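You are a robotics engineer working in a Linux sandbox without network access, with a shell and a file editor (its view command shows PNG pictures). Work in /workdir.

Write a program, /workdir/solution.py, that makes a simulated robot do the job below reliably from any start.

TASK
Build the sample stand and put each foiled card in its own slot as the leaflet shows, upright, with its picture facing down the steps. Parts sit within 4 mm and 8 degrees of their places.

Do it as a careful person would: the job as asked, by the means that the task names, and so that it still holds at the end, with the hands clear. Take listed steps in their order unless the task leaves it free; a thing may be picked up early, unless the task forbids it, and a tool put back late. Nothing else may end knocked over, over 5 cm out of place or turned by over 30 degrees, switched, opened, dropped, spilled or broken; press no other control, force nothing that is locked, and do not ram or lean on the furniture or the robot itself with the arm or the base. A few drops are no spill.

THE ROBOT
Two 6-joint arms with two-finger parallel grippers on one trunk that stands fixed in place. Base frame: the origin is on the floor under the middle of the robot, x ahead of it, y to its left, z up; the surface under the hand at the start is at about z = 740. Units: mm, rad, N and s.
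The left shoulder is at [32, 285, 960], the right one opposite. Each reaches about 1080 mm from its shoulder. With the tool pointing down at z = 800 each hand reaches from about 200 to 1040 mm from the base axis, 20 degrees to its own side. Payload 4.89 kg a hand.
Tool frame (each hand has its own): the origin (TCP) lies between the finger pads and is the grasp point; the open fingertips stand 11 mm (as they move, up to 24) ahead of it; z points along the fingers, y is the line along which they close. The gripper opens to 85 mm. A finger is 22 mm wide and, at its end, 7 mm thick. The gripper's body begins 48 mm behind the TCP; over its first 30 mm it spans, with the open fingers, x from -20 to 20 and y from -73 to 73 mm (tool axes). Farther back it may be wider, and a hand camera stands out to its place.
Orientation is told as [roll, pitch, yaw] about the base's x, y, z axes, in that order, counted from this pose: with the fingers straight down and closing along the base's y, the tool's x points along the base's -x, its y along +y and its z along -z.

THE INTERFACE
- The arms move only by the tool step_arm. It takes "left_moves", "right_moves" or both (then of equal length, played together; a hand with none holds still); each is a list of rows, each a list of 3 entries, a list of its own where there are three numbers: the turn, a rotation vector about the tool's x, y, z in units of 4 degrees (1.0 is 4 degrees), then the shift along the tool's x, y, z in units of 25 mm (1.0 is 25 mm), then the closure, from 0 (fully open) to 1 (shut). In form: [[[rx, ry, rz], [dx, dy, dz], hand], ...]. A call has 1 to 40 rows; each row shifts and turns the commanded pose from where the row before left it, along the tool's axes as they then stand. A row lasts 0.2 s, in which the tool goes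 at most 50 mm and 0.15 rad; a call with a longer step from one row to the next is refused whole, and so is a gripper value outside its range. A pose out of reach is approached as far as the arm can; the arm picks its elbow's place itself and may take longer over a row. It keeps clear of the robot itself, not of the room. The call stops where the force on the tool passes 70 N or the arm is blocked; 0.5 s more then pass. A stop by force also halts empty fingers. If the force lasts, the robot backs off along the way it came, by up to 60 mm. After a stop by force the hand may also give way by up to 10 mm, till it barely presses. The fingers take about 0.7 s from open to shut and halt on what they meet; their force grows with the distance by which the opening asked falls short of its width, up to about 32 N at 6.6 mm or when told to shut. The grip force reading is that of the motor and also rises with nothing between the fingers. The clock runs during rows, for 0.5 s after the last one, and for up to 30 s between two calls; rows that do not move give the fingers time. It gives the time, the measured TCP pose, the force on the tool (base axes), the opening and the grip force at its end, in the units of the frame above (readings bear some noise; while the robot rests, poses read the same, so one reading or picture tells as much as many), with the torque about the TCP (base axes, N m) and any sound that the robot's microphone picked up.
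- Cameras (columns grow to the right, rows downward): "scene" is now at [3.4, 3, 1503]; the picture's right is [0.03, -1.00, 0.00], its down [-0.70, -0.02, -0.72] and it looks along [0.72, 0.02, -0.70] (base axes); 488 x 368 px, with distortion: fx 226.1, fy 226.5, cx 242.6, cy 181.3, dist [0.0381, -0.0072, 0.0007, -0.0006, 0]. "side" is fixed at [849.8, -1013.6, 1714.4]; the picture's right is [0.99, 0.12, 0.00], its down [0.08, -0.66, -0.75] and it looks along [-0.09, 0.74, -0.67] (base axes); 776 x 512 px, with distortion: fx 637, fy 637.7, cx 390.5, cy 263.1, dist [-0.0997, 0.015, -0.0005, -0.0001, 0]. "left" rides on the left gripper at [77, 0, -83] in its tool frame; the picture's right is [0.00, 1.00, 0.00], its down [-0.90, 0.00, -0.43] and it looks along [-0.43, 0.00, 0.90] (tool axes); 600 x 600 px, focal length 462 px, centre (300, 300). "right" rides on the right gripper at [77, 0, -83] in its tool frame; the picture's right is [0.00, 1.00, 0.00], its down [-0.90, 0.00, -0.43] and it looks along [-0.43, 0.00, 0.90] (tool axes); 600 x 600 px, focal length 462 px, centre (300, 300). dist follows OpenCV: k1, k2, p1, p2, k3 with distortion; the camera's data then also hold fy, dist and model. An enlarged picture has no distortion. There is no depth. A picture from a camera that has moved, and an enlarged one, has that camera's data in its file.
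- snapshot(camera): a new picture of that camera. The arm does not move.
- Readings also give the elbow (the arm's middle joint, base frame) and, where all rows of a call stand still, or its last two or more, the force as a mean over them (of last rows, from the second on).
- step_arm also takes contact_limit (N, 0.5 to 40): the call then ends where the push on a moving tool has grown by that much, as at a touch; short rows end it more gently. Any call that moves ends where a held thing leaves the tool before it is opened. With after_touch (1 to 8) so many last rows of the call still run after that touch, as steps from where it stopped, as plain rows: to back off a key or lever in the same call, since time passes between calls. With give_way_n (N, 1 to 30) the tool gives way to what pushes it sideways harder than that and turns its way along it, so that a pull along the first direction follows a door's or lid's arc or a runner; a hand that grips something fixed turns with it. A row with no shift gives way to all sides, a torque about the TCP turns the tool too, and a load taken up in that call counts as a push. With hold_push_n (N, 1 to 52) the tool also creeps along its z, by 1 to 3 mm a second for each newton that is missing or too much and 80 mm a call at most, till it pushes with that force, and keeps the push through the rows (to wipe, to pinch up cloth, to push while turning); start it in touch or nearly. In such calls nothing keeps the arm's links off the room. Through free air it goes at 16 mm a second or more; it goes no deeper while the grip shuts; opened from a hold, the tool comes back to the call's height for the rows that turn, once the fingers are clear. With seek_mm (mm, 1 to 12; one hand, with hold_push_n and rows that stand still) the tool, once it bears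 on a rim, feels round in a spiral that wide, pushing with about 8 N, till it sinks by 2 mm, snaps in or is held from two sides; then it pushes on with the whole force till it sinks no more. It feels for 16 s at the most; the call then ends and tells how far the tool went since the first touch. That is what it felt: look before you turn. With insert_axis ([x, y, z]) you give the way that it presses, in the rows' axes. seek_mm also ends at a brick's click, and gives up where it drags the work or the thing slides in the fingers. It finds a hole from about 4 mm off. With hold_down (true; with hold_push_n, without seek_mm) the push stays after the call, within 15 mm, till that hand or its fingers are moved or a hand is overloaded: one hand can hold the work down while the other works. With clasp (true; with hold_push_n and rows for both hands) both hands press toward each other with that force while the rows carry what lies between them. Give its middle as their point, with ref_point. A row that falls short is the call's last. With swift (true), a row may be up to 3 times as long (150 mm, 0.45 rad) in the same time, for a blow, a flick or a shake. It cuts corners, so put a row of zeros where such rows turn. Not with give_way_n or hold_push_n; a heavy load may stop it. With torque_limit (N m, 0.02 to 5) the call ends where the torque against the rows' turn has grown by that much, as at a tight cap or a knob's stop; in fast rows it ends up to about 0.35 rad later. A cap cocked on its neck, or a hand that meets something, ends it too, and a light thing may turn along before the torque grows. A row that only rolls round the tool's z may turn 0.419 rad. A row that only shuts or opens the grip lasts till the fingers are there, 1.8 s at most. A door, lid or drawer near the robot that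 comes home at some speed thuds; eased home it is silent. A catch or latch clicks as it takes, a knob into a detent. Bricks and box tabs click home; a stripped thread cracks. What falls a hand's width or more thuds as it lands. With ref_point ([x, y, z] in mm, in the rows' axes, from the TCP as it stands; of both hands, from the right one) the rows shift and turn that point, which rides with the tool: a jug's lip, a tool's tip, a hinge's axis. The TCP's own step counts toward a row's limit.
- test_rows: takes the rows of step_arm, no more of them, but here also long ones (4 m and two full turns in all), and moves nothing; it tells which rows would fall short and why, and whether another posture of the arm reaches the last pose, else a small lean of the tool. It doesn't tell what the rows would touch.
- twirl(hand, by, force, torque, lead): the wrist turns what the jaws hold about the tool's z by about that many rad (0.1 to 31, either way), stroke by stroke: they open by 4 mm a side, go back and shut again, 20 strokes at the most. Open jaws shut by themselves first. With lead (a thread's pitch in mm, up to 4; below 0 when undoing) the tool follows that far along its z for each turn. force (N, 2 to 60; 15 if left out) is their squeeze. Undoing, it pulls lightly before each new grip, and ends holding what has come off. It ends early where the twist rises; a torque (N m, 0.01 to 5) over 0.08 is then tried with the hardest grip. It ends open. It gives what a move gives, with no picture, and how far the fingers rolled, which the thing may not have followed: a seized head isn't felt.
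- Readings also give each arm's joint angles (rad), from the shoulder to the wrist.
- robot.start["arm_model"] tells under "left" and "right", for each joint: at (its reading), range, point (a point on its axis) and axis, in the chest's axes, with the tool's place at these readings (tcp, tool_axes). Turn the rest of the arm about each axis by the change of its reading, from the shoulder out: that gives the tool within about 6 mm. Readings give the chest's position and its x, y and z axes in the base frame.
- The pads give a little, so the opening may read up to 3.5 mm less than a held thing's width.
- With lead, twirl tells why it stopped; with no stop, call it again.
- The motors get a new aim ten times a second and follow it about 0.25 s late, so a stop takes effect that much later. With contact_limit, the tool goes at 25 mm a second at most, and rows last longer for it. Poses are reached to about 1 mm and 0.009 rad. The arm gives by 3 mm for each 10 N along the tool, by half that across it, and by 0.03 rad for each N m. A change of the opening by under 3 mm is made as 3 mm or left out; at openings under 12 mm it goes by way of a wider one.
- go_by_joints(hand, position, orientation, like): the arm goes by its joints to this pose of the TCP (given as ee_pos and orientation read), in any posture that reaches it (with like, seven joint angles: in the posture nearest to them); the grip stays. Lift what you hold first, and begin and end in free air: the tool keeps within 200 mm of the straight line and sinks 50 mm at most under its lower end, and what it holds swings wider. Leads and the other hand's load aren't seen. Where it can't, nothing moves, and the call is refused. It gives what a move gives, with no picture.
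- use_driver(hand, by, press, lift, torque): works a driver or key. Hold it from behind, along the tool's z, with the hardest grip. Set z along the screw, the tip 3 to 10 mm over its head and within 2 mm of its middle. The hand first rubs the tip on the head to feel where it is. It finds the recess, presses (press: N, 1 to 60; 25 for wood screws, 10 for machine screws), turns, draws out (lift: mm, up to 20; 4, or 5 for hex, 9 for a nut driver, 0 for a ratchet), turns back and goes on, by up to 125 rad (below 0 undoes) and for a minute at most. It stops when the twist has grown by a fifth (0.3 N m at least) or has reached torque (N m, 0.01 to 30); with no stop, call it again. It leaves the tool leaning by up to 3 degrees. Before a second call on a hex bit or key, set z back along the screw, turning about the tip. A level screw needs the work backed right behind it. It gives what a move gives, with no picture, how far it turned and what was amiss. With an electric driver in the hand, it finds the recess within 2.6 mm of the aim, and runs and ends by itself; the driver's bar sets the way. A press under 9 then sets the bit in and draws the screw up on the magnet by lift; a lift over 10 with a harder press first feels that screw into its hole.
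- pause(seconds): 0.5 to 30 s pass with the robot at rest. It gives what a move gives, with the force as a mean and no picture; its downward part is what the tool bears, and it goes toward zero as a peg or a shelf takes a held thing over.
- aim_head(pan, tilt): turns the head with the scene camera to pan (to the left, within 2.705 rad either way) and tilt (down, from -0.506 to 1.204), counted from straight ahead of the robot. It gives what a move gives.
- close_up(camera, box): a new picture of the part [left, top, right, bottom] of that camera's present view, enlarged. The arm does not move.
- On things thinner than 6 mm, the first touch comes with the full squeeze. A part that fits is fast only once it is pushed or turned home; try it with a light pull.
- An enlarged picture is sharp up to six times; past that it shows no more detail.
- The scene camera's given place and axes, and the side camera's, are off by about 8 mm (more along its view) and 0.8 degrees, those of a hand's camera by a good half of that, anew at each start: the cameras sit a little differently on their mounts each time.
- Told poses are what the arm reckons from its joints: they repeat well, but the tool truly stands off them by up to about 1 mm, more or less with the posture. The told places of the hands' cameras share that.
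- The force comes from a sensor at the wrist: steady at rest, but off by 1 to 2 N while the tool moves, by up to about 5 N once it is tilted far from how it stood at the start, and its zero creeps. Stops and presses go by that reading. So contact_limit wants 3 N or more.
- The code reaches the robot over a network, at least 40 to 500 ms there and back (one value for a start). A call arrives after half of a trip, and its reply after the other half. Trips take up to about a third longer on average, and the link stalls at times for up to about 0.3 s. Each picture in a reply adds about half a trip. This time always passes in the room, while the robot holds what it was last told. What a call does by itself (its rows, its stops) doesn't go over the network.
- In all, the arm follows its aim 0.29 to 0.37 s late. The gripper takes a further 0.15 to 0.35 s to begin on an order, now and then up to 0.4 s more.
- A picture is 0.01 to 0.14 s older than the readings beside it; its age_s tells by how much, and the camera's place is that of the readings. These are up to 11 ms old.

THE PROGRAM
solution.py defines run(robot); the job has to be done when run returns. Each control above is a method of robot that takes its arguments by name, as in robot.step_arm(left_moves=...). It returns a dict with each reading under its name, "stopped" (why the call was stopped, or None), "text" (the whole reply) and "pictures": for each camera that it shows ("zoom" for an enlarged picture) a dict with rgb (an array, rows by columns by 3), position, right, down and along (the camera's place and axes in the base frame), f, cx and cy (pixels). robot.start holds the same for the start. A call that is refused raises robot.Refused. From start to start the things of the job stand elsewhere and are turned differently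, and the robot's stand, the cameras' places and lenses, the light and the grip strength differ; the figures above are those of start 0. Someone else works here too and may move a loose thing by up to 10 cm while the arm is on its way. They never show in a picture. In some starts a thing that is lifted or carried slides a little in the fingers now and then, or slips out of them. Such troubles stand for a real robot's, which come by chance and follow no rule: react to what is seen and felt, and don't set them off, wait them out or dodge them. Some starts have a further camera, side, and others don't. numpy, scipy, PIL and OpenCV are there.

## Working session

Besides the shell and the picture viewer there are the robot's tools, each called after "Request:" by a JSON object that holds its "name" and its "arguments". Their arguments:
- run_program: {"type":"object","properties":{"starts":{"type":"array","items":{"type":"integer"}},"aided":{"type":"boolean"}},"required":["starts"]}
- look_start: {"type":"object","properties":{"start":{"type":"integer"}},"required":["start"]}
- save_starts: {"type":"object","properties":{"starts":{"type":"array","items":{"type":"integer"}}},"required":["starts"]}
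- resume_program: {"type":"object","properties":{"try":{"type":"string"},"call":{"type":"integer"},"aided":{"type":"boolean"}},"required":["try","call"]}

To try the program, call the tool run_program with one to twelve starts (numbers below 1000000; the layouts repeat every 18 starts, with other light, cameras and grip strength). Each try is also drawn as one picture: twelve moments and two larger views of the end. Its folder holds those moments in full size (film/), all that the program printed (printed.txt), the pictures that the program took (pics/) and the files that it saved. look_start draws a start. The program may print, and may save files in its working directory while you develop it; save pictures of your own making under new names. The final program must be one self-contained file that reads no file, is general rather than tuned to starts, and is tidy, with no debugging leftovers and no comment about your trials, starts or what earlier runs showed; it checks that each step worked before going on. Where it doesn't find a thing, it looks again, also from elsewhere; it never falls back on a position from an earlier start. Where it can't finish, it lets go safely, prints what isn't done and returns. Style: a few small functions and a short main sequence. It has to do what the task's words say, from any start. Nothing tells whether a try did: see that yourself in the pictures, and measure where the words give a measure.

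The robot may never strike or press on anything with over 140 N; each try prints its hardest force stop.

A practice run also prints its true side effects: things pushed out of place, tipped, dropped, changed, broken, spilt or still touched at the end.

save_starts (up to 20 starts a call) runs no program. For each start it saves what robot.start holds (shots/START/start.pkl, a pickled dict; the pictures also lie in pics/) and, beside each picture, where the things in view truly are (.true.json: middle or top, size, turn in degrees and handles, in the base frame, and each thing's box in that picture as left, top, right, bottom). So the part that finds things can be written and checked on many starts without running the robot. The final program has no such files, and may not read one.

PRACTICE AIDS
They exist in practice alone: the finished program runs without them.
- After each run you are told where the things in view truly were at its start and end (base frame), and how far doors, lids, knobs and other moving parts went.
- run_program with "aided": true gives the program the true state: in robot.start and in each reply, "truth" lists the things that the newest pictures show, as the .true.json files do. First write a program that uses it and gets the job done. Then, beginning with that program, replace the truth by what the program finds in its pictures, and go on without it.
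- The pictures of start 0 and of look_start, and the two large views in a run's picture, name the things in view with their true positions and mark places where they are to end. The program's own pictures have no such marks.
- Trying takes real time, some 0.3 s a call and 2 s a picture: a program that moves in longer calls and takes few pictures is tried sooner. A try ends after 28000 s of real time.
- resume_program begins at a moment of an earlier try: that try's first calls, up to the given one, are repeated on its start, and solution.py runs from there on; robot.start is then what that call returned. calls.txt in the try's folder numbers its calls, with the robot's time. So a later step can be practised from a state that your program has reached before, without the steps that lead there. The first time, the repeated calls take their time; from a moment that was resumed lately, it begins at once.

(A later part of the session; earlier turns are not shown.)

```bash
cd /workdir && sed -n 420,900p core.py
```

```text
        found.append((score, yaw, (warp @ (*at, 1))[::-1] * CELL + GRID[0, 0]))
    score, yaw, place = max(found, key=lambda each: each[0])
    if score < 0.3:
        raise Trouble(f"the {shape.name} is not in sight")
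    return Thing(shape, shift(*place, z) @ turn(z=yaw))


def find_board_and_plinth(view):
    """The board is the warm patch on the table, the plinth the grey one on the board."""
    rgb = sample(view.rgb, view.project(np.dstack([GRID, np.full(GRID.shape[:2], TABLE_Z + 20)])))
    rgb = cv2.GaussianBlur(rgb, (0, 0), 1.5)
    warm, green = warmth(rgb), rgb[..., 1]
    grey = np.median(warm[green > 60])
    wood = (warm > grey + 0.14) & (green > 50)
    pale = (warm < grey + 0.06) & (green > 0.55 * np.median(green[wood]))
    return [slab(wood, BOARD, TABLE_Z), slab(pale, PLINTH, TABLE_Z + 12)]


# Warmth, rosiness and brightness as tones() measures them, counted from those of the board.
TONES = {"wood": (-0.1, 0.36, -0.35), "black": (-0.37, 0.28, -0.45), "blue": (-1.0, 0.44, -0.28), "cream": (-0.23, 0.08, 0)}


def tones(rgb):
    return np.log(rgb + 8.0) @ np.array([[1, 2, 0], [0, -4, 0.35], [-1, 2, 0]])


def evidence(view, things, colour):
    """A coarse picture of the known things' distance, and of whether a pixel has this colour (1) or theirs (-1)."""
    rays = view.rays()
    seen = tones(cv2.medianBlur(view.rgb.astype(np.uint8), 5)[1::3, 1::3]).reshape(-1, 3)
    depths = entries(view.camera[:3, 3], rays.reshape(-1, 3), view.blockers(things))
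    front = np.where(np.isfinite(depths.min(0)), depths.argmin(0), -1)
    usual, sought = seen.copy(), np.median(seen[(front == 0) | (front == 1)], axis=0) + TONES[colour]
    for solid in np.unique(front):
        usual[front == solid] = np.median(seen[front == solid], axis=0)
    votes = np.clip((np.minimum(norm(seen - usual, axis=1), 0.4) - norm(seen - sought, axis=1)) / 0.15, -1, 1)
    votes *= np.clip(norm(usual - sought, axis=1) / 0.1 - 1.5, 0, 1) * np.where(front < 0, 0.25, 1)
    return np.c_[np.minimum(depths.min(0), 2000), votes].reshape(*rays.shape[:2], 2).astype(np.float32)


def votes_for(view, picture, points):
    """The evidence at points that nothing known hides."""
    depth, votes = np.moveaxis(sample(picture, (view.project(points) - 1) / 3), -1, 0)
    return votes * ((points - view.camera[:3, 3]) @ view.camera[:3, 2] < depth + 5)


def coverage(pictures, shape, centres, spins):
    """For each of these poses of a shape, the evidence summed over its outlines in all views."""
    axes, total = spins.as_matrix(), 0
    points = centres[:, None] + shape.filling() @ axes.swapaxes(1, 2)
    for view, picture in pictures.items():
        sight = centres - view.camera[:3, 3]
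        area = abs(sight[:, None] @ axes)[:, 0] @ (1 / shape.size) / norm(sight, axis=1)
        total += area * votes_for(view, picture, points).mean(1)
    return total


def proposals(views, things, shape, colour):
    """Distinct poses, best first, in which a shape covers its colour in the views; they are bred from random ones."""
    pictures, brood = {view: evidence(view, things, colour) for view in views}, 40
    places = apply(things[0].pose, CHANCE.uniform((-190, -390, 5), (190, 390, 180), (500, 400, 3)))
    votes = np.array([votes_for(view, picture, places) for view, picture in pictures.items()])
    support = np.minimum(votes, 2 * votes).sum(0)
    places = places.reshape(-1, 3)[np.argsort(-support.ravel())]
    centres = places[np.sort(np.unique(places[:9000] // 25, axis=0, return_index=True)[1])[:120]]
    spins = Rotation.random(len(centres), CHANCE)
    for scale in (90, 45, *np.geomspace(25, 1.2, 26)):
        steps, turns = CHANCE.normal(0, 1, (2, len(centres), brood, 3)) * np.reshape((min(scale, 15), scale), (2, 1, 1, 1))
        turns[:, 1:7] += np.vstack([90 * np.eye(3), 180 * np.eye(3)])
        steps[:, 0] = turns[:, 0] = 0
        spins = spins[np.arange(len(centres)).repeat(brood)] * Rotation.from_rotvec(turns.reshape(-1, 3), degrees=True)
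        centres = (centres[:, None] + steps).reshape(-1, 3)
        scores = coverage(pictures, shape, centres, spins)
        best = scores.reshape(-1, brood).argmax(1) + np.arange(0, len(scores), brood)
        best = best[np.argsort(-scores[best])][:max(25, int(0.9 * len(best)))]
        centres, spins = centres[best], spins[best]
    return [shift(*centre) @ turn(*spins[k].as_rotvec(degrees=True)) @ shift(*-shape.middle)
            for k, centre in enumerate(centres) if (norm(centres[:k] - centre, axis=1) > 7).all()]


def face(views, thing, things, points):
    """The colours at points on a thing's face, from the view that shows it best, and which of them it shows."""
    points, faces = apply(thing.pose, points), []
    for view in views:
        pixels = view.project(points)
        seen = ~hidden(points.reshape(-1, 3), view.camera[:3, 3], view.blockers(things)).reshape(points.shape[:2])
        size = cv2.contourArea(pixels[[0, 0, -1, -1], [0, -1, -1, 0]].astype(np.float32))
        seen &= view.contains(pixels) & (size > 0.3 * seen.size)
        faces.append((seen.mean() ** 6 * size, sample(view.rgb, pixels) / np.percentile(view.rgb[..., 1], 70), seen))
    return max(faces, key=lambda each: each[0])[1:]


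def agreement(values, pattern, seen):
    """Above 0 where what is seen of a face follows a pattern, below 0 where it does not."""
    if seen.mean() < 0.3 or np.ptp(pattern[seen] * 1) * np.ptp(values[seen]) == 0:
        return 0
    return (np.corrcoef(values[seen], pattern[seen])[0, 1] - 0.3) * seen.mean()


def likeness(views, card, things):
    """How well a card's face agrees with each colour, and with each motif over its underline."""
    x, z = np.meshgrid(np.arange(23, -24, -1), np.arange(71, 12, -1))
    colours, seen = face(views, card, things, np.stack([x, np.full(x.shape, 1.2), z], -1))
    foil = norm(colours - median_filter(colours, (21, 21, 1), mode="nearest"), axis=2)
    foil = gaussian_filter(np.minimum(foil, np.percentile(foil[seen | ~seen.any()], 93)), 1.2)
    radius, rise, line = np.hypot(x, z - 49.5), abs(z - 49.5), (abs(z - 19.5) < 2) & (abs(x) < 21)
    motifs = {"wreath": abs(radius - 14.5) < 3,
              "star": (radius < 6) | ((radius < 17) & (np.minimum(abs(x), rise) < 1.5)),
              "flower": (np.hypot(x, z - 57) < 8) | ((abs(x) < 9) & (abs(z - 35 - abs(x) / 2) < 2.5))}
    paper = np.median(colours[seen | ~seen.any()], axis=0)
    scores, blue = {name: agreement(foil, mask | line, seen) for name, mask in motifs.items()}, -3 * warmth(paper)
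    return {**scores, "blue": blue, "cream": paper[0] - blue / 2, "black": 0.7 - paper[2] - blue / 2}


def marks(views, part, things):
    """How well the views bear out a card's motif, or a rail's slots, on the side where they should be."""
    if part.shape is CARD:
        return likeness(views, part, things)[part.label[1]]
    x, y = np.meshgrid(np.arange(-90, 91, 2), np.arange(-7, 8))
    colours, seen = face(views, part, things, np.stack([x, y, np.full(x.shape, 18.2)], -1))
    return agreement(-colours.sum(2), abs(y) < 2, seen)


def turn_to_marks(views, part, things):
    """Of the poses with the same outline, gives a card or a rail the one that its marks speak for."""
    options = []
    for flip in FLIPS[part.shape]:
        twin = Thing(part.shape, part.pose @ shift(*part.shape.middle) @ flip @ shift(*-part.shape.middle))
        twin.label = part.label
        options.append((marks(views, twin, things) + 0.03 * twin.pose[2, 2] - 0.02 * twin.pose[0, 2], twin.pose))
    part.pose = max(options, key=lambda option: option[0])[1]


def label_cards(views, cards, labels, things):
    """Shares the labels out among the cards so that they agree best with the faces."""
    scores = [likeness(views, card, things) for card in cards]
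    table = [[score[colour] + score[motif] for colour, motif in labels] for score in scores]
    for i, j in zip(*linear_sum_assignment(np.reshape(table, (len(cards), len(labels))), maximize=True)):
        cards[i].label = labels[j]


# ---------------------------------------------------------------- the robot

class Hand:
    """One arm with its gripper and camera."""

    def __init__(self, start, name):
        self.name, self.side = name, 1 if name == "left" else -1
        self.shoulder = np.add(start["arm_model"][name]["point"][0], start["chest position"])
        self.mount = Thing(None, HAND_CAMERA)
        self.home = shift(560, self.side * 430, TABLE_Z + 290) @ DOWN
        self.closure = 0.0
        self.read(start)

    def read(self, reply):
        self.pose = shift(*reply[self.name + "_ee_pos"])
        self.pose[:3, :3] = Rotation.from_euler("xyz", reply[self.name + "_orientation"]).as_matrix() @ DOWN[:3, :3]
        self.opening = max(0.0, reply[self.name + "_gripper_width"])

    def posture(self, pose):
        """The reach that is left at a pose, and the angle of the last joint there."""
        wrist = pose[:3, 3] - 242 * pose[:3, 2] - self.shoulder
        bearing = np.radians(heading(wrist)) + self.side * np.arcsin(127 / max(norm(wrist[:2]), 127))
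        axis = np.array([-np.sin(bearing), np.cos(bearing), 0])
        link = np.cross(pose[:3, 2], axis)
        link /= norm(link)
        spare = 817 - norm(np.cross(wrist - 100 * link, axis))
        return spare, np.degrees(np.arctan2(pose[:3, 1] @ link, -pose[:3, 0] @ link))

    def spare(self, pose):
        """The reach that is left at a pose, above it and behind it; none if the last joint is near its stop."""
        spare, roll = self.posture(pose)
        near = (self.posture(each)[0] for each in (shift(z=LIFT) @ pose, pose @ shift(z=-55)))
        return min(spare, *near) if abs(roll) < 165 else 0

    def strain(self, pose):
        """The cost of working at a pose near the end of the arm's reach; endless if the wrist would lie too low."""
        spare = self.spare(pose) if pose[2, 2] < -0.64 else 0
        return max(0, 40 - spare) ** 2 / 30 if spare > 5 else np.inf

    def drawn_in(self, pose, margin=15):
        """The pose, moved toward the shoulder as far as it takes to reach it."""
        inward = self.shoulder[:2] - pose[:2, 3]
        for _ in range(60):
            if self.posture(pose)[0] > margin:
                break
            pose = shift(*5 * inward / norm(inward)) @ pose
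        return pose

    def rows(self, poses, stride):
        """step_arm rows that lead from the present pose through the given ones."""
        rows, now = [], self.pose
        for goal in poses:
            spin, way = spin_of(inv(now) @ goal), goal[:3, 3] - now[:3, 3]
            count = int(max(norm(way) / stride, norm(spin) / 8)) + 1
            for _ in range(count):
                rows.append([(spin / count / 4).tolist(), (way @ now[:3, :3] / count / 25).tolist(), self.closure])
                now = shift(*way / count) @ now @ turn(*spin / count)
        return rows


class Bench:
    """The robot and what it knows of the things on the table."""

    def __init__(self, robot):
        self.robot = robot
        self.left, self.right = self.hands = [Hand(robot.start, name) for name in ("left", "right")]
        self.head = np.eye(4)   # how the head's camera stands off its told pose
        self.board = self.plinth = None
        self.things = []
        self.built = {}   # the parts in the stand, by their place
        self.focus = np.array([800, 0])   # where a part was last handled or found
        self.surveyed = False

    def other(self, hand):
        return self.right if hand is self.left else self.left

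    def nearest(self, point):
        """Both hands, first the one on a point's side."""
        return self.hands if point[1] > 0 else self.hands[::-1]

    def loose(self, *shapes):
        return [t for t in self.things if t.shape in shapes and t not in self.built.values()]

    def todo(self):
        return [place for place in PLACES if place not in self.built]

    def step(self, hand, rows, **options):
        """Plays rows and returns why they were stopped, if they were."""
        for first in range(0, len(rows), 40):
            reply = self.robot.step_arm(**{hand.name + "_moves": rows[first:first + 40]}, **options)
            for each in self.hands:
                each.read(reply)
            if reply["stopped"]:
                return reply["stopped"]
        return None

    def move(self, hand, *poses, stride=40):
        stopped = self.step(hand, hand.rows(poses, stride) + [[[0, 0, 0], [0, 0, 0], hand.closure]])
        if stopped:
            raise Trouble(f"the {hand.name} hand was stopped: {stopped}")

    def feel(self, hand, pose, stride):
        """Goes toward a pose in short rows until it touches something; returns the distance left."""
        self.step(hand, hand.rows([pose], stride), contact_limit=TOUCH)
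        return apart(hand.pose, pose)[0]

    def seek(self, hand):
        """Presses the held part lightly on a rim and feels round until it sinks in."""
        self.step(hand, [[[0, 0, 0], [0, 0, 0], hand.closure]] * 3, hold_push_n=8, seek_mm=1.5,
                  insert_axis=(-hand.pose[2, :3]).tolist())

    def grip(self, hand, opening):
        hand.closure = float(np.clip(1 - opening / 85, 0, 1))
        self.step(hand, [[[0, 0, 0], [0, 0, 0], hand.closure]] * 2)

    def look(self, hand):
        return View(self.robot.snapshot(camera=hand.name)["pictures"][hand.name], hand.pose, hand.mount, self.hands)

    def watch(self, point, width):
        """An enlarged picture from the head of a field about this wide round a point."""
        scene = self.robot.start["pictures"]["scene"]
        camera = shift(*scene["position"])
        camera[:3, :3] = Rotation.from_matrix(np.c_[scene["right"], scene["down"], scene["along"]]).as_matrix()
        view = View(scene, camera, Thing(None, self.head), self.hands)
        size = np.array(scene["rgb"].shape[1::-1])
        field = size * np.clip(width / norm(point - camera[:3, 3]) * view.focal / size[0], 1 / 6, 1)
        corner = np.clip(view.project(point) - field / 2, 0, size - field)
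        reply = self.robot.close_up(camera="scene", box=np.rint([*corner, *corner + field]).astype(int).tolist())
        return View(reply["pictures"]["zoom"], camera, view.mount, self.hands)

    def obstacles(self, skip, hands=()):
        placed = [(t.world(), t.shape.boxes) for t in self.things if t not in skip]
        return solids(placed + [(hand.pose, gripper_boxes(hand.opening)) for hand in hands] + [(np.eye(4), TABLE)])


# ---------------------------------------------------------------- moving about

def paths(hand, start, goal):
    """Ways between two poses, lowest first: up, across while turning about the vertical, and down."""
    swing = (heading(goal[:2, 1]) - heading(start[:2, 1]) + 180) % 360 - 180
    tilt = spin_of(inv(start) @ turn(z=-swing) @ goal)
    wanted = hand.posture(start)[1] - hand.posture(goal)[1]
    swing = min((swing - 360, swing, swing + 360), key=lambda s: abs(s - wanted))
    for rise, bow in itertools.product((0, 20, 45, 75, 110), (0, 1, -1)):
        height = max(start[2, 3], goal[2, 3]) + rise
        count = int(max(norm(goal[:2, 3] - start[:2, 3]) / 30, abs(swing) / 7.5, norm(tilt) / 7.5)) + 1
        path = []
        for t in np.linspace(0, 1, count + 1):
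            share = np.clip((t * (1 + abs(bow)) - (bow < 0), t * (1 + abs(bow)) - (bow > 0)), 0, 1)
            pose = turn(z=swing * t) @ start @ turn(*tilt * t)
            pose[:3, 3] = *start[:2, 3] + share * (goal[:2, 3] - start[:2, 3]), height
            path.append(hand.drawn_in(pose, min(12, hand.posture(start)[0] - 1, hand.posture(goal)[0] - 1)))
        yield path + [goal]


def free(path, load, obstacles, margin):
    """Whether boxes that ride with the tool keep off the obstacles all along a path."""
    for a, b in zip(path, path[1:]):
        for t in np.linspace(1, 0, int(norm(b[:3, 3] - a[:3, 3]) / 20) + 1, endpoint=False):
            tool = shift(*(t - 1) * (b[:3, 3] - a[:3, 3])) @ b
            if gap(solids([(tool @ pose, boxes) for pose, boxes in load]), obstacles) < margin:
                return False
    return True


def route(hand, start, goal, load, obstacles, sag=0):
    """The first way that keeps clear, or as clear as its own ends are, with room for the load to sag on the way across."""
    ends = min(gap(solids([(end @ pose, boxes) for pose, boxes in load]), obstacles) for end in (start, goal))
    for path in paths(hand, start, goal):
        across = [shift(z=-sag) @ pose for pose in path[:-1]]
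        if (all(abs(hand.posture(pose)[1]) < 173 for pose in path) and free(across[:1] + across, load, obstacles, 12)
                and all(free(leg, load, obstacles, min(ends - 1, 4)) for leg in ([start, path[0]], path[-2:]))):
            return path
    return None


def travel(bench, hand, goal, opening=None, sag=0):
    """Takes a hand to a pose through free air, setting empty fingers to an opening on the way."""
    held = [t for t in bench.things if t.holder is hand]
    load = gripper(hand.opening, opening or hand.opening) + [(t.pose, t.shape.boxes) for t in held]
    path = route(hand, hand.pose, goal, load, bench.obstacles(held, [bench.other(hand)]), sag)
    if path is None:
        raise Trouble(f"no free way for the {hand.name} hand")
    if opening:
        hand.closure = max(0.0, 1 - opening / 85)
    bench.move(hand, *path)


def park(bench, *hands):
    for hand in hands:
        if apart(hand.pose, hand.home)[0] > 20:
            travel(bench, hand, hand.home)


def visit(bench, hand, base, stations):
    """Views from stations given as (x, y, z, yaw, lean) from a base, with the other hand out of the way."""
    park(bench, bench.other(hand))
    views = []
    for x, y, z, yaw, lean in stations:
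        travel(bench, hand, hand.drawn_in(base @ shift(x, y, z) @ turn(z=yaw) @ turn(y=-lean) @ DOWN, 25), 85)
        views.append(bench.look(hand))
    return views


# ---------------------------------------------------------------- the stand

def supports(bench, place):
    """The things that the part at a place goes into; None for one that is not in the stand yet."""
    shape, index = place[:2]
    if shape is CHEEK:
        return [bench.plinth]
    return [bench.built.get(under) for under in ([(CHEEK, 1), (CHEEK, -1)] if shape is RAIL else [(RAIL, index)])]


def seat(bench, place):
    """The pose of the part at a place, from where its supports were last seen."""
    (shape, index), under = place[:2], [thing.pose for thing in supports(bench, place)]
    if shape is CHEEK:
        return shift(*apply(under[0], (0, index * PEG_SPAN, 18 - GROOVE))) @ turn(z=heading(under[0][:2, 0]))
    if shape is CARD:
        ends = sorted(apply(under[0], [(-1, 0, 18), (1, 0, 18)]), key=lambda end: -end @ bench.plinth.pose[:3, 1])
        along = (1 - place[2]) * SLOT_PITCH
    else:
        ends, along = [apply(pose, (STEPS[index][0], 0, STEPS[index][1])) for pose in under], 0
    return shift(*np.mean(ends, 0)) @ turn(z=heading(ends[0] - ends[1])) @ shift(along, 0, -SLOT * (shape is CARD))


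def seated(bench, place, part):
    """Whether a part sits in its place; a rail may do so either way round."""
    middle = shift(*part.shape.middle)
    error = inv(seat(bench, place) @ middle) @ part.pose @ middle
    angle = min(norm(spin_of(error @ turn(z=yaw))) for yaw in (0, 180 * (part.shape is RAIL)))
    return (abs(error[:3, 3]) < (3.5, 5.5, 3.5)).all() and angle < 7


def wanted(place):
    return LEAFLET[place[1]][place[2]] if place[0] is CARD else None


def describe(place):
    if place[0] is CHEEK:
        return "left cheek" if place[1] > 0 else "right cheek"
    return " ".join([*(wanted(place) or ()), place[0].name, f"of step {place[1] + 1}"])


# ---------------------------------------------------------------- the survey

SURE = 0.73                             # the share of its edges that leaves no doubt about a find
MARKED = 0.08                           # the least by which marks() bears out a part's face
LYING = (8, 8, 0.5, 0.2, 0.2, 5)        # doubts along and about a thing's axes, for fit()
TUMBLED = (6, 6, 6, 8, 8, 8)
STANDING = (1.5, 1.5, 0.5, 0.4, 0.3, 0.5)
SLOTTED = (2, 2, 0.5, 1, 0.5, 1)
HELD = {CHEEK: (0.02, 0.1, 3, 0.2, 0.02, 0.1), RAIL: (3, 0.1, 3, 0.2, 3, 0.1), CARD: (3, 0.1, 3, 0.2, 3, 0.1)}
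HEAD = (0.5, 0.5, 0.5, 0.15, 0.15, 0.05)
LEFT_STATIONS = [(-60, 200, 290, 0, -15), (-130, 310, 260, 0, 0)]   # over the board's half where the wood lies
LENGTHWISE = [shift(x) for x in (0, -13, 13)]   # starting poses for search()
SLID = [shift(x, 0, -z) for z in range(0, 56, 8) for x in (0, -9, 9)[:3 if z < 10 else 1]] + [turn(y=-8), turn(y=8)]


def calibrate(bench, hand):
    """Looks at the plinth from three sides to find how the hand's camera really sits."""
    side = hand.side
    views = visit(bench, hand, bench.plinth.pose, [(-50, side * 120, 220, -side * 90, 0),
                                                   (-130, side * 40, 230, 0, 0), (-50, side * 40, 200, side * 90, -10)])
    plinth, pads = bench.plinth, Thing(OPEN_PADS, np.eye(4), hand)
    board = inv(plinth.pose) @ bench.board.pose
    hand.mount.pose = HAND_CAMERA
    loose = {plinth: (30, 30, 0.01, 0.02, 0.02, 4), hand.mount: (4, 4, 6, 0.6, 0.6, 0.6)}
    search(views, [plinth], loose, around(24), (20, 12, 6, 3))
    search(views, [plinth], loose, around(7), (6, 3, 1.5, 0))
    loose = {plinth: (3, 3, 1, 0.02, 0.02, 1), hand.mount: (2, 2, 2, 0.4, 0.4, 0.4)}
    if min(fit(views, [plinth, pads], loose, [pads], (4, 2, 1, 0)).values()) < 0.65:
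        raise Trouble("the plinth was not recognised")
    bench.board.pose = plinth.pose @ board
    return views


def upright(bench, pose):
    """The pose of a part that stands level on the board at this place."""
    return shift(*pose[:2, 3], bench.board.pose[2, 3] + 12.5) @ turn(z=heading(pose[:2, 0]))


def level(bench, part):
    distance, angle = apart(part.pose, upright(bench, part.pose))
    return distance < 3 and angle < 4


def identify(bench, views, shape, label, pose):
    """The part that fits the views best near a proposed pose, and its share."""
    part, rolls = Thing(shape, pose), [turn(x=a) for a in (0, 30, 60)]
    part.label, part.pivot, things = label, shift(*shape.middle), bench.things + [part]
    share = search(views, things, {part: TUMBLED}, rolls if shape is RAIL else rolls[:1], (12, 5, 2, 0))
    if share > 0.25:
        if shape is not CHEEK:
            turn_to_marks(views, part, things)
        share = search(views, things, {part: TUMBLED}, LENGTHWISE)
    part.pivot = np.eye(4)
    if level(bench, part):
        part.pose = upright(bench, part.pose)
        share = fit(views, things, {part: LYING})[part]
    return part, min(share, SURE) if shape is CARD and marks(views, part, things) < MARKED else share


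def overlaps(part, things):
    return any(gap(solids([(part.pose, part.shape.boxes)]), solids([(t.pose, t.shape.boxes)])) < -5 for t in things)


def lacking(bench):
    """The shape and the label of each part that is not known to be anywhere."""
    needed = Counter((place[0], wanted(place)) for place in PLACES)
    return list((needed - Counter((t.shape, t.label) for t in bench.things)).elements())


def find_part(bench, views, shape, label, least):
    """Adds the best find of a part of this kind to the known things, if the views bear out this share of it."""
    best = None
    for pose in proposals(views, bench.things, shape, label[0] if label else "wood")[:6]:
        part, share = identify(bench, views, shape, label, pose)
        if share > least and not overlaps(part, [t for t in bench.things if t.shape is shape]):
            best, least = part, share
        if best and least > SURE:
            break
    if best:
        bench.things.append(best)
        bench.focus = best.pose[:2, 3]


def find_lacking(bench, views):
    """Finds the parts that are plain to see first, since they help to tell what hides the others."""
    for least in (SURE, SURE, 0.55):
        for shape, label in lacking(bench)[::-1]:
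            find_part(bench, views, shape, label, least)


def find_cards(bench, views):
    """Replaces the loose cards by those that stand in the slots of the rack or the stand, and tells them apart."""
    bench.things = [t for t in bench.things if t not in bench.loose(CARD)]
    places = [place for place in bench.todo() if place[0] is CARD]
    poses = [bench.board.pose @ shift(x, y, 12) @ turn(z=90) for x, y in RACK_SLOTS]
```

```bash
cd /workdir && sed -n 900,1422p core.py
```

```text
    poses = [bench.board.pose @ shift(x, y, 12) @ turn(z=90) for x, y in RACK_SLOTS]
    cards = [Thing(CARD, pose) for pose in poses + [seat(bench, p) for p in places if all(supports(bench, p))]]
    shares = fit(views, bench.things + cards, dict.fromkeys(cards, SLOTTED))
    cards = [card for card in sorted(cards, key=shares.get, reverse=True) if shares[card] > 0.45][:len(places)]
    bench.things += cards
    label_cards(views, cards, [wanted(place) for place in places], bench.things)


def overview(bench):
    return bench.watch(np.array([830, 0, TABLE_Z]), 1150)


def rack_views(bench):
    return visit(bench, bench.right, bench.board.pose, [(-20, -265, 220, 0, 0), (-130, -265, 210, 0, 0)])


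def survey(bench):
    """Finds the board, the plinth and the parts, and how the cameras sit."""
    for hand in bench.hands:
        bench.move(hand, *next(paths(hand, hand.pose, hand.home)))
    whole = overview(bench)
    bench.board, bench.plinth = bench.things = find_board_and_plinth(whole)
    fit([whole], bench.things, dict.fromkeys(bench.things, (20, 20, 0.01, 0.01, 0.01, 4)), reaches=(25, 8, 3))
    left = calibrate(bench, bench.left)
    left += visit(bench, bench.left, bench.board.pose, LEFT_STATIONS)
    right, rack = calibrate(bench, bench.right), rack_views(bench)
    fit(left + right + rack, bench.things, {bench.board: (20, 20, 3, 0.05, 0.05, 3)}, reaches=(30, 8, 3, 0))
    find_cards(bench, rack)
    fit([whole], bench.things, {whole.mount: (8, 8, 8, 1, 1, 1)}, [bench.board, bench.plinth], (60, 15, 5))
    find_lacking(bench, left + right + [whole])
    fit([whole], bench.things, {whole.mount: (3, 3, 3, 0.3, 0.3, 0.3)}, bench.things)
    bench.head, bench.surveyed = whole.mount.pose, True


def inspect(bench):
    """Looks at the stand from the front and strikes off the topmost parts that do not sit in their places."""
    views = visit(bench, bench.right, bench.plinth.pose, [(-150, -20, 250, 0, 25)])
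    park(bench, *bench.hands)
    views.append(bench.watch(apply(bench.plinth.pose, (0, 0, 70)), 380))
    loose = {t: SLOTTED if t.shape is CARD else STANDING for t in (bench.plinth, *bench.built.values())}
    shares = fit(views, bench.things, {**loose, views[-1].mount: HEAD})
    bearing = [thing for place in bench.built for thing in supports(bench, place)]
    bench.built = {place: part for place, part in bench.built.items()
                   if part in bearing or shares[part] > 0.4 and seated(bench, place, part)}
    return views


def look_round(bench, point):
    """Views of a point on the table from several sides."""
    stations = [(*apply(turn(z=yaw), (-110, 0, 230)), yaw, 15) for yaw in (-100, 0, 100)] + [(0, 0, 230, 0, -15)]
    views = visit(bench, bench.nearest(point)[0], shift(*point, TABLE_Z + 12), stations)
    park(bench, *bench.hands)
    return views + [bench.watch(np.r_[point, TABLE_Z + 40], 450)]


def look_again(bench):
    """Checks the stand and the loose parts, and finds anew those that are not where they were."""
    views = inspect(bench)
    if any(place[0] is not CARD for place in bench.todo()):
        views += visit(bench, bench.left, bench.board.pose, LEFT_STATIONS + [(-40, 120, 280, -90, 0)])
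    views += rack_views(bench) + look_round(bench, bench.focus) + [overview(bench)]
    shares = fit(views, bench.things, dict.fromkeys(bench.loose(CHEEK, RAIL, CARD), SLOTTED))
    bench.things = [t for t in bench.things if t not in shares or shares[t] > 0.65]
    for part in bench.loose(RAIL, CARD):
        turn_to_marks(views, part, bench.things)
    find_lacking(bench, views)


# ---------------------------------------------------------------- choosing a grip

# For each shape its grips: how awkward it is, a frame whose y is the closing line, the places (x, z) in that frame
# that the fingertips may reach down to, the best first, and how far the tool may lean.
GRIPS = {CHEEK: [(0, turn(), [(10, 24)], 45), (100, turn(), [(10, 24), (48, 10), (48, 55), (-45, 10)], 180),
                 (100, shift(44) @ turn(z=90), [(-3, 58), (3, 58)], 180),
                 *((100, shift(z=28) @ turn(x=roll), [(-17, -3)], 45) for roll in (90, -90))],
         RAIL: [(abs(roll), shift(z=9) @ turn(x=roll) @ shift(z=-9), [(x, 3) for x in (0, 30, -30, 60, -60, 100, -100)], 45)
                for roll in (0, 90, -90, 180)],
         CARD: [(0, turn(), [(0, z) for z in (19, 28, 38, 50, 58, 63)], 180),
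                (20, turn(), [(x, z) for z in (33, 8, 58) for x in (-18, 18)], 180)]}


SCOOP_PITCH = 25   # how steeply the tool points down to scoop up a lying card


def width(shape, hold):
    """How wide a shape is between the pads of a tool at this pose in its frame."""
    x, y, z = apply(inv(hold), shape.points).T
    return 2 * abs(y[(abs(x) < 11) & (z < 21)]).max(initial=shape.size.min() / 2)


def opening_for(shape, hold):
    return np.clip(width(shape, hold) + 9, 14, 85)


@functools.cache
def holds(shape, step=7.5):
    """Tool poses in a shape's frame that hold it by two flat sides, each with how awkward it is, the best first."""
    found = []
    for base, grip, places, most in GRIPS[shape]:
        for (x, z), lean, yaw in itertools.product(places, np.arange(-most, most + 1, step), (0, 180)):
            tips = grip @ shift(x, 0, z + 10 * abs(np.sin(np.radians(lean)))) @ turn(z=yaw) @ turn(y=-lean) @ DOWN
            hold = tips @ shift(z=-fingertip(min(width(shape, tips @ shift(z=-21)), 85)))
            if gap(solids([(hold, gripper_boxes(opening_for(shape, hold)))]), solids([(turn(), shape.boxes)])) > 1.5:
                found.append((base + norm(np.subtract((x, z), places[0])) ** 2 / 150 + max(lean, -2 * lean) / 3, hold))
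    return sorted(found, key=lambda each: each[0])


def resting(part):
    """The poses that a part may be gripped as: a rail may be reversed, and rolls square in the closing fingers."""
    if part.shape is not RAIL:
        return [(0, part.pose)]
    return [(2 * abs(roll), shift(z=abs(roll) / 3.3) @ part.pose @ turn(z=yaw) @ shift(z=9) @ turn(x=roll) @ shift(z=-9))
            for yaw in (0, 180) for roll in (0, 10, -10, 20, -20)]


def liftable(shape, pose, others):
    """Whether nothing lies on a part at this pose."""
    return all(gap(solids([(shift(z=z) @ pose, shape.boxes)]), others) > -2 for z in (14, 25, LIFT))


def room(shape, pose, tool, others):
    """Whether the fingers can open and close round a part at a pose without meeting anything else."""
    hold = inv(pose) @ tool
    return free([tool, tool], gripper(width(shape, hold), opening_for(shape, hold)), others, 1)


def can_set(shape, goal, hand, hold, others):
    return hand.strain(goal @ hold) < np.inf and room(shape, goal, goal @ hold, others)


def picks(bench, part, goal=None):
    """The hand, the hold and the tool's pose for each way to grip a part and take it to a goal, the easiest first."""
    options, poses, others = [], resting(part), bench.obstacles([part])
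    for (cost, hold), hand in itertools.product(holds(part.shape), bench.hands):
        at_goal = 0 if goal is None else hand.strain(goal @ hold)
        for extra, pose in poses if at_goal < np.inf else ():
            options.append((cost + extra + max(at_goal, hand.strain(pose @ hold)), hand, hold, pose @ hold))
    for cost, hand, hold, tool in sorted((option for option in options if option[0] < np.inf), key=lambda each: each[0]):
        load = gripper(width(part.shape, hold)) + [(inv(hold), part.shape.boxes)]
        if room(part.shape, part.pose, tool, others) and (goal is None or (
                can_set(part.shape, goal, hand, hold, others)
                and route(hand, shift(z=LIFT) @ tool, shift(z=LIFT) @ goal @ hold, load, others, SAG[part.shape]))):
            yield cost, hand, hold, tool


def meeting(bench, shape, first, second):
    """A pose of a part in front of the stand at which the two hands can have these holds on it at once, if any."""
    if first[0] is second[0] or abs(first[1][:3, 2] @ second[1][:3, 2]) > 0.51:
        return None
    left, right = (dict([first[:2], second[:2]])[hand] for hand in bench.hands)
    if gap(*(solids([(hold, gripper_boxes(opening_for(shape, hold)))]) for hold in (left, right))) < 3:
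        return None
    between = frame((left + right)[:3, 3] / 2, (right - left)[:3, 2], -(left + right)[:3, 2])
    for yaw in (0, 30, -30):
        pose = shift(bench.plinth.pose[0, 3] - 120, 0, TABLE_Z + 230) @ turn(z=yaw) @ inv(between)
        if min(bench.left.spare(pose @ left), bench.right.spare(pose @ right)) > 30:
            return pose
    return None


def relay(bench, part, starts, goal):
    """The shortest chain of hands and holds from one of the starts, through hand-overs, to one that suits a goal."""
    shape, others, chains = part.shape, bench.obstacles([part]), [[start] for start in starts]
    ends = [(hand, hold) for _, hold in holds(shape) for hand in bench.hands if can_set(shape, goal, hand, hold, others)]
    for _ in range(3):
        for end, chain in itertools.product(ends, chains):
            if meeting(bench, shape, chain[-1], end) is not None:
                return chain + [end]
        longer = [next((chain + [(hand, hold)] for chain in chains if meeting(bench, shape, chain[-1], (hand, hold)) is not None), None)
                  for _, hold in holds(shape, 15) for hand in bench.hands]
        chains = [chain for chain in longer if chain]
    return None


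def free_spots(bench, part):
    """Places on the board with room to set a part down."""
    others = solids([(t.pose, t.shape.boxes) for t in bench.things if t not in (part, bench.board)])
    for margin, y, yaw, x in itertools.product((22, 12), (220, 270, 170, 330, 245, 195, 295), (0, 60, 120), (-20, 30, -80, 80)):
        spot = shift(x, y, 12) @ turn(z=yaw)
        if ((abs(apply(spot, part.shape.points)[:, :2]) < BOARD.size[:2] / 2).all()
                and gap(solids([(bench.board.pose @ spot, part.shape.boxes)]), others) > margin):
            yield bench.board.pose @ spot


def rim(lean):
    """In a card's frame, a tool at the middle of its top edge, or of the edge this far round, that points into it."""
    return shift(*CARD.middle) @ turn(y=lean) @ shift(z=CARD.size[0 if lean % 180 else 2] / 2) @ DOWN


def scoops(bench, card):
    """The hand, the hold and the tool's pose for each way to get one open finger under an edge of a lying card."""
    others, pads = bench.obstacles([card]), [(np.eye(4), gripper_boxes(85)[[4, 8]])]
    for lean, yaw, hand in itertools.product((0, 90, -90, 180), (0, 180), bench.nearest(card.pose[:, 3])):
        edge = card.pose @ rim(lean) @ turn(z=yaw)
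        up, pitch = np.sign(edge[2, 1]), SCOOP_PITCH + np.degrees(np.arcsin(edge[2, 2]))
        tool = edge @ turn(x=up * pitch) @ shift(0, up * 40, -4)
        way = [tool @ shift(z=-APPROACH[CARD] - 20), tool, shift(*8 * tool[:2, 2]) @ tool]
        if (abs(edge[2, 1]) > 0.85 and tool[0, 2] > 0.7 and hand.spare(tool) > 30 and free(way, pads, others, -1)
                and free([shift(z=12) @ pose for pose in way], gripper(85, 2), others, 1)):
            yield hand, rim(lean) @ turn(z=yaw), tool


def slides(bench, card):
    """The hand, its opening and its way for each means to slide a lying card toward the rack's or the board's front."""
    others, middle = bench.obstacles([card]), apply(card.pose, CARD.middle)
    x, y, z = apply(inv(bench.board.pose), middle)
    front, lanes = (-125, (-265, -300, -230)) if abs(x) < 125 and abs(y + 265) < 80 else (-160, (y, y - 50, y + 50))
    now = shift(*middle) @ turn(z=heading(card.pose[:2, 2]))
    for along, lean, lane, yaw, hand in itertools.product((0, 25, -25), (0, 90, -90, 180), lanes, (90, -90, 0, 180),
                                                          bench.nearest(middle)):
        opening = 48 if yaw % 180 and not along else 30
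        press = shift(along, 0, fingertip(opening) + 2) @ turn(z=yaw) @ DOWN
        start, goal = now @ press, bench.board.pose @ shift(front + 11 + abs(along), lane, z) @ turn(z=180 + lean) @ press
        load = gripper(opening) + [(inv(start) @ shift(z=2) @ card.pose, CARD.boxes)]
        for path in itertools.islice(paths(hand, start, goal), 3 * (min(map(hand.spare, (start, goal))) > 10)):
            if free(path, load, others, 0):
                yield hand, opening, path


# ---------------------------------------------------------------- picking and placing

def holding(hand, shape, hold):
    return -1.5 < hand.opening - width(shape, hold) < 3


def grasp(bench, part, hand, hold, tool):
    """Brings the open fingers round a part and shuts them on it."""
    bench.move(hand, tool @ shift(z=-APPROACH[part.shape]), stride=15)
    if bench.feel(hand, tool, 3) > 3.5:
        raise Trouble(f"the fingers met something beside the {part.shape.name}")
    bench.grip(hand, 0)
    if not holding(hand, part.shape, hold):
        raise Trouble(f"the {part.shape.name} is not in the grip")
    error = inv(hand.pose) @ tool
    part.pose = part.grasped = shift(*error[:3, 3] * (1, 0, 1)) @ turn(y=spin_of(error)[1]) @ inv(hold)
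    part.holder = hand


def pick(bench, part, hand, hold, tool):
    """Looks at a part from close by, grips it and lifts it."""
    park(bench, bench.other(hand))
    relative, bench.focus = inv(part.pose) @ tool, part.pose[:2, 3]
    travel(bench, hand, hand.drawn_in(tool @ shift(z=-APPROACH[part.shape] - 30), 5), opening_for(part.shape, relative))
    views = [bench.look(hand)]
    if (search(views, bench.things, {part: LYING}, LENGTHWISE) if level(bench, part) and part.shape is not CARD
            else fit(views, bench.things, {part: SLOTTED}, reaches=(1.5, 0))[part]) < SEEN[part.shape]:
        raise Trouble(f"the {part.shape.name} is not where it was")
    grasp(bench, part, hand, hold, part.pose @ relative)
    part.origin = part.world()
    bench.move(hand, shift(z=LIFT) @ hand.pose, stride=8)


def scoop(bench, card, hand, hold, tool):
    """Slips the lower finger under a lying card's edge, tilts the card up on it, reaches further in and grips."""
    park(bench, bench.other(hand))
    travel(bench, hand, tool @ shift(z=-APPROACH[CARD]), 85)
    bench.feel(hand, tool @ shift(z=-12), 5)
    if bench.feel(hand, tool @ shift(z=4), 0.8) > 8:
        raise Trouble("the finger did not get under the card")
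    bench.feel(hand, shift(*4 * tool[:2, 2], 1.5) @ hand.pose, 1)
    bench.move(hand, shift(z=12) @ hand.pose, stride=2)
    bench.grip(hand, 24)
    bench.feel(hand, hand.pose @ shift(z=30), 2)
    bench.grip(hand, 0)
    if not holding(hand, CARD, hold):
        raise Trouble("the card is not in the grip")
    card.origin, bench.focus = card.pose, card.pose[:2, 3]
    card.pose, card.grasped, card.holder = inv(hold), inv(hold), hand
    bench.move(hand, shift(z=LIFT) @ hand.pose, stride=8)


def slide(bench, card):
    """Slides a lying card under the fingertips to where it can be scooped up; tells whether there was a way."""
    for hand, opening, path in slides(bench, card):
        park(bench, bench.other(hand))
        travel(bench, hand, hand.drawn_in(shift(z=45) @ path[0], 5), opening)
        bench.feel(hand, shift(z=8) @ path[0], 4)
        bench.feel(hand, shift(z=-15) @ path[0], 1)
        way = [shift(z=hand.pose[2, 3] - path[0][2, 3]) @ pose for pose in path]
        bench.step(hand, hand.rows([hand.pose] * 3 + way, 6), hold_push_n=5)
        bench.move(hand, shift(z=LIFT) @ hand.pose, stride=5)
        card.pose = path[-1] @ inv(path[0]) @ card.pose
        bench.focus = card.pose[:2, 3]
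        return True
    return False


def glance(bench, hand, part):
    return [bench.look(hand), bench.watch(part.world()[:3, 3], 330)]


def find_in_fingers(bench, part, views):
    """Finds how far a held part has slid or turned since it was gripped; tells whether it is seen there."""
    hand, part.pose = part.holder, part.grasped
    if not holding(hand, part.shape, inv(part.grasped)):
        raise Trouble(f"the {part.shape.name} has left the fingers")
    part.pivot = inv(part.world()) @ frame(apply(hand.pose, (0, 0, 14)), hand.pose[:3, 1], (0, 0, 1))
    for play in (0.1, 6):   # square between the pads, or else a little askew
        doubts = np.multiply(HELD[part.shape], (1, play) * 3)
        if search(views, bench.things, {part: doubts}, SLID, (8, 3, 0)) > SEEN_HELD[part.shape]:
            return True
        part.pose = part.grasped
    return False


def hand_over(bench, part, taker, hold):
    """Passes a held part to the other hand, unless it has slid too far for that hold."""
    giver, back = part.holder, shift(z=-APPROACH[part.shape] - 30)
    pose = meeting(bench, part.shape, (giver, inv(part.pose)), (taker, hold))
    travel(bench, giver, pose @ inv(part.pose))
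    travel(bench, taker, pose @ hold @ back, opening_for(part.shape, hold))
    if not find_in_fingers(bench, part, [bench.look(taker)] + glance(bench, giver, part)):
        raise Trouble(f"the {part.shape.name} is not seen in the fingers")
    if meeting(bench, part.shape, (giver, inv(part.pose)), (taker, hold)) is not None:
        grasp(bench, part, taker, hold, part.world() @ hold)
        bench.grip(giver, giver.opening + 12)
        bench.move(giver, giver.pose @ back, stride=12)
    park(bench, bench.other(part.holder))


def pass_on(bench, part, goal):
    """Passes a held part from hand to hand until one holds it so that it can be set at a goal."""
    for _ in range(6):
        now = part.holder, inv(part.pose)
        if can_set(part.shape, goal, *now, bench.obstacles([part])):
            return
        chain = relay(bench, part, [now], goal)
        if not chain:
            break
        hand_over(bench, part, *chain[1])
    raise Trouble(f"the {part.shape.name} cannot be turned upright")


def fetch(bench, part, goals):
    """Gets a part into a hand that can set it at one of the goals, and returns that goal; None if there is no way."""
    for goal in goals:
        for way in picks(bench, part, goal):
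            pick(bench, part, *way[1:])
            return goal
    starts = [way[1:] for way in itertools.islice(picks(bench, part), 30)]
    for goal in goals if starts else ():
        chain = relay(bench, part, starts, goal)
        if chain:
            pick(bench, part, *chain[0])
            pass_on(bench, part, goal)
            return goal
    for way in scoops(bench, part) if part.shape is CARD else ():
        scoop(bench, part, *way)
        pass_on(bench, part, goals[0])
        return goals[0]
    return None


def measure(bench, hand, part, place, earlier):
    """Fits the held part and its supports to new views and to the hand's earlier ones; returns the hand's views."""
    views = earlier + glance(bench, hand, part)
    stand = {**dict.fromkeys(supports(bench, place), STANDING), views[-1].mount: HEAD}
    fit(views, bench.things, stand, reaches=(6, 2.5, 1))
    if not earlier and not find_in_fingers(bench, part, views):
        raise Trouble(f"the {part.shape.name} is not seen in the fingers")
    fit(views, bench.things, {part: HELD[part.shape], **stand}, reaches=(0.7, 0) if part.shape is CARD else (2, 0.7, 0))
    views[-2].outdated = part
    return views[:-1]


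def nudged(hand, part, goal):
    """The tool's pose, whole millimetres and half degrees away as the arm moves, that sets the part best over a goal."""
    feet = [(x * min(part.shape.size[0] / 2, PEG_SPAN), 0, 0) for x in (-1, 1)]
    needed = np.rint(2 * spin_of(goal @ inv(part.world()))) / 2
    options = []
    for extra in itertools.product((0, -0.5, 0.5), repeat=3):
        tool = shift(*hand.pose[:3, 3]) @ turn(*needed + extra) @ shift(*-hand.pose[:3, 3]) @ hand.pose
        misses = apply(goal, feet) - apply(tool @ part.pose, feet)
        way = np.rint(misses.mean(0))
        options.append((abs(misses - way)[:, :2].max() + 0.2 * apart(tool @ part.pose, goal)[1], shift(*way) @ tool))
    return min(options, key=lambda option: option[0])[1]


def lower(bench, hand, part, goal):
    """Lowers the held part from just over its place; tells whether it went in rather than landing on the rim."""
    for height in (6, 4, 2):
        bench.feel(hand, nudged(hand, part, shift(z=DEPTH[part.shape] + height) @ goal), 4)

    def sink(height, stride):
        return bench.feel(hand, shift(z=goal[2, 3] + height - part.world()[2, 3]) @ hand.pose, stride)

    if sink(DEPTH[part.shape] - 3, 0.5) < 1.6 and sink(-1, 0.8) < 3.5:
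        return True
    if part.shape is CHEEK:
        bench.seek(hand)
    return part.shape is CHEEK and sink(-1, 0.8) < 3.5


def insert(bench, hand, part, place):
    """Measures and lowers until the held part is in its place, aiming a little to each side in later attempts."""
    def above(height):
        return shift(z=DEPTH[part.shape] + height) @ seat(bench, place) @ inv(part.pose)

    for aside in ((0, 0), (0, 0), (0, 0.6), (0, -0.6), (0.8, 0), (-0.8, 0)):
        back, sag = above(0)[:2, 0], SAG[part.shape]
        travel(bench, hand, hand.drawn_in(shift(*40 * back / norm(back)) @ above(40 + sag / 2), 5), sag=sag)
        views = measure(bench, hand, part, place, [])
        travel(bench, hand, above(22))
        bench.feel(hand, above(8), 4)
        measure(bench, hand, part, place, views)
        if lower(bench, hand, part, seat(bench, place) @ shift(*aside)):
            return
        bench.move(hand, shift(z=25) @ hand.pose, stride=5)
    raise Trouble(f"the {part.shape.name} does not go into its place")


def let_go(bench, hand, part):
    opening = opening_for(part.shape, inv(part.grasped))
    part.pose, part.holder, part.pivot = part.world(), None, np.eye(4)
    bench.grip(hand, opening)
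    bench.move(hand, hand.drawn_in(shift(z=65) @ hand.pose, 5), stride=12)


def set_down(bench, part, spot):
    """Lowers a held part at a spot until it touches, and lets go."""
    hand = part.holder
    travel(bench, hand, shift(z=LIFT + 15) @ spot @ inv(part.pose), sag=SAG[part.shape])
    find_in_fingers(bench, part, glance(bench, hand, part))
    for height in (22, 18, 15):
        bench.feel(hand, nudged(hand, part, shift(z=height) @ spot), 4)
    bench.feel(hand, shift(z=-24) @ hand.pose, 0.8)
    let_go(bench, hand, part)
    part.pose, bench.focus = spot, spot[:2, 3]


def put_away(bench, part):
    """Sets a held part down where it was picked up or, if the hand cannot, as it hangs on a free part of the board."""
    spot = part.origin
    if not can_set(part.shape, spot, part.holder, inv(part.pose), bench.obstacles([part])):
        points = apply(part.world(), part.shape.points)
        place = next(free_spots(bench, part), spot)[:3, 3]
        spot = shift(*place - (*points.mean(0)[:2], points[:, 2].min())) @ part.world()
    set_down(bench, part, spot)


def seat_part(bench, part, place):
    """Puts a held part into its place, lets go and checks that it sits there."""
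    hand = part.holder
    insert(bench, hand, part, place)
    let_go(bench, hand, part)
    views, bench.focus = glance(bench, hand, part), part.pose[:2, 3]
    loose = {**dict.fromkeys([part] + supports(bench, place), STANDING), views[-1].mount: HEAD}
    if fit(views, bench.things, loose, reaches=(2.5, 1, 0))[part] < 0.4 or not seated(bench, place, part):
        raise Trouble(f"the {describe(place)} does not sit right")
    if part.shape is not CHEEK and marks(views, part, bench.things) < MARKED:
        raise Trouble(f"the {describe(place)} does not show the right side")
    bench.built[place] = part


def fill(bench, place):
    """Takes the right part to a place; tells whether there was a way. Wood that lies badly is first set down better."""
    parts, goal = [part for part in bench.loose(place[0]) if part.label == wanted(place)], seat(bench, place)
    for part in sorted(parts, key=lambda each: (level(bench, each), each.pose[0, 3])):
        if seated(bench, place, part):
            bench.built[place] = part
            return True
        if not all(liftable(part.shape, pose, bench.obstacles([part])) for pose in (part.pose, goal)):
            continue
        if part.shape is not CARD and not (level(bench, part) and next(picks(bench, part, goal), [np.inf])[0] < 45):
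            spot = fetch(bench, part, list(itertools.islice(free_spots(bench, part), 8)))
            if spot is not None:
                set_down(bench, part, spot)
        if fetch(bench, part, [goal]) is not None:
            seat_part(bench, part, place)
            return True
    return False


def retreat(bench):
    """Frees both hands and parks them."""
    for part in [t for t in bench.things if t.holder and not holding(t.holder, t.shape, inv(t.grasped))]:
        bench.focus = part.world()[:2, 3]
        part.pose, part.holder, part.pivot = part.origin, None, np.eye(4)
    held = [t for t in bench.things if t.holder]
    for hand in bench.hands:
        if not any(t.holder is hand for t in held) and apart(hand.pose, hand.home)[0] > 20:
            if hand.closure == 1:
                bench.grip(hand, hand.opening + 10)
            bench.move(hand, hand.drawn_in(hand.pose @ shift(z=-70), 5), stride=12)
            park(bench, hand)
    for part in held:
        bench.move(part.holder, part.holder.drawn_in(shift(z=LIFT) @ part.holder.pose, 5), stride=8)
        put_away(bench, part)
    park(bench, *bench.hands)


def build(bench):
    """Fills the places in the leaflet's order, as far as the parts can be had, and checks the finished stand."""
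    (look_again if bench.surveyed else survey)(bench)
    slid = 0
    while todo := bench.todo():
        if not any(fill(bench, place) for place in todo if place[0] is todo[0][0]):
            if todo[0][0] is not CARD or slid > 9 or not any(slide(bench, card) for card in bench.loose(CARD)):
                raise Trouble(f"the {describe(todo[0])} is not in sight or out of reach")
            slid += 1
            look_again(bench)
    inspect(bench)
    if bench.todo():
        raise Trouble(f"the {describe(bench.todo()[0])} is not in its place")


def run(robot):
    bench, setbacks = Bench(robot), []
    while setbacks.count(len(bench.built)) < 4 and len(setbacks) < 15:
        try:
            if setbacks:
                retreat(bench)
            build(bench)
            print("The stand is built and all nine cards are in their slots.")
            return
        except (Trouble, robot.Refused) as trouble:
            print(f"Setback: {trouble}.")
            setbacks.append(len(bench.built))
    try:
        retreat(bench)
    except (Trouble, robot.Refused) as trouble:
        print(f"The hands are not clear: {trouble}.")
    print("Not done:", ", ".join(describe(place) for place in bench.todo()))
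```

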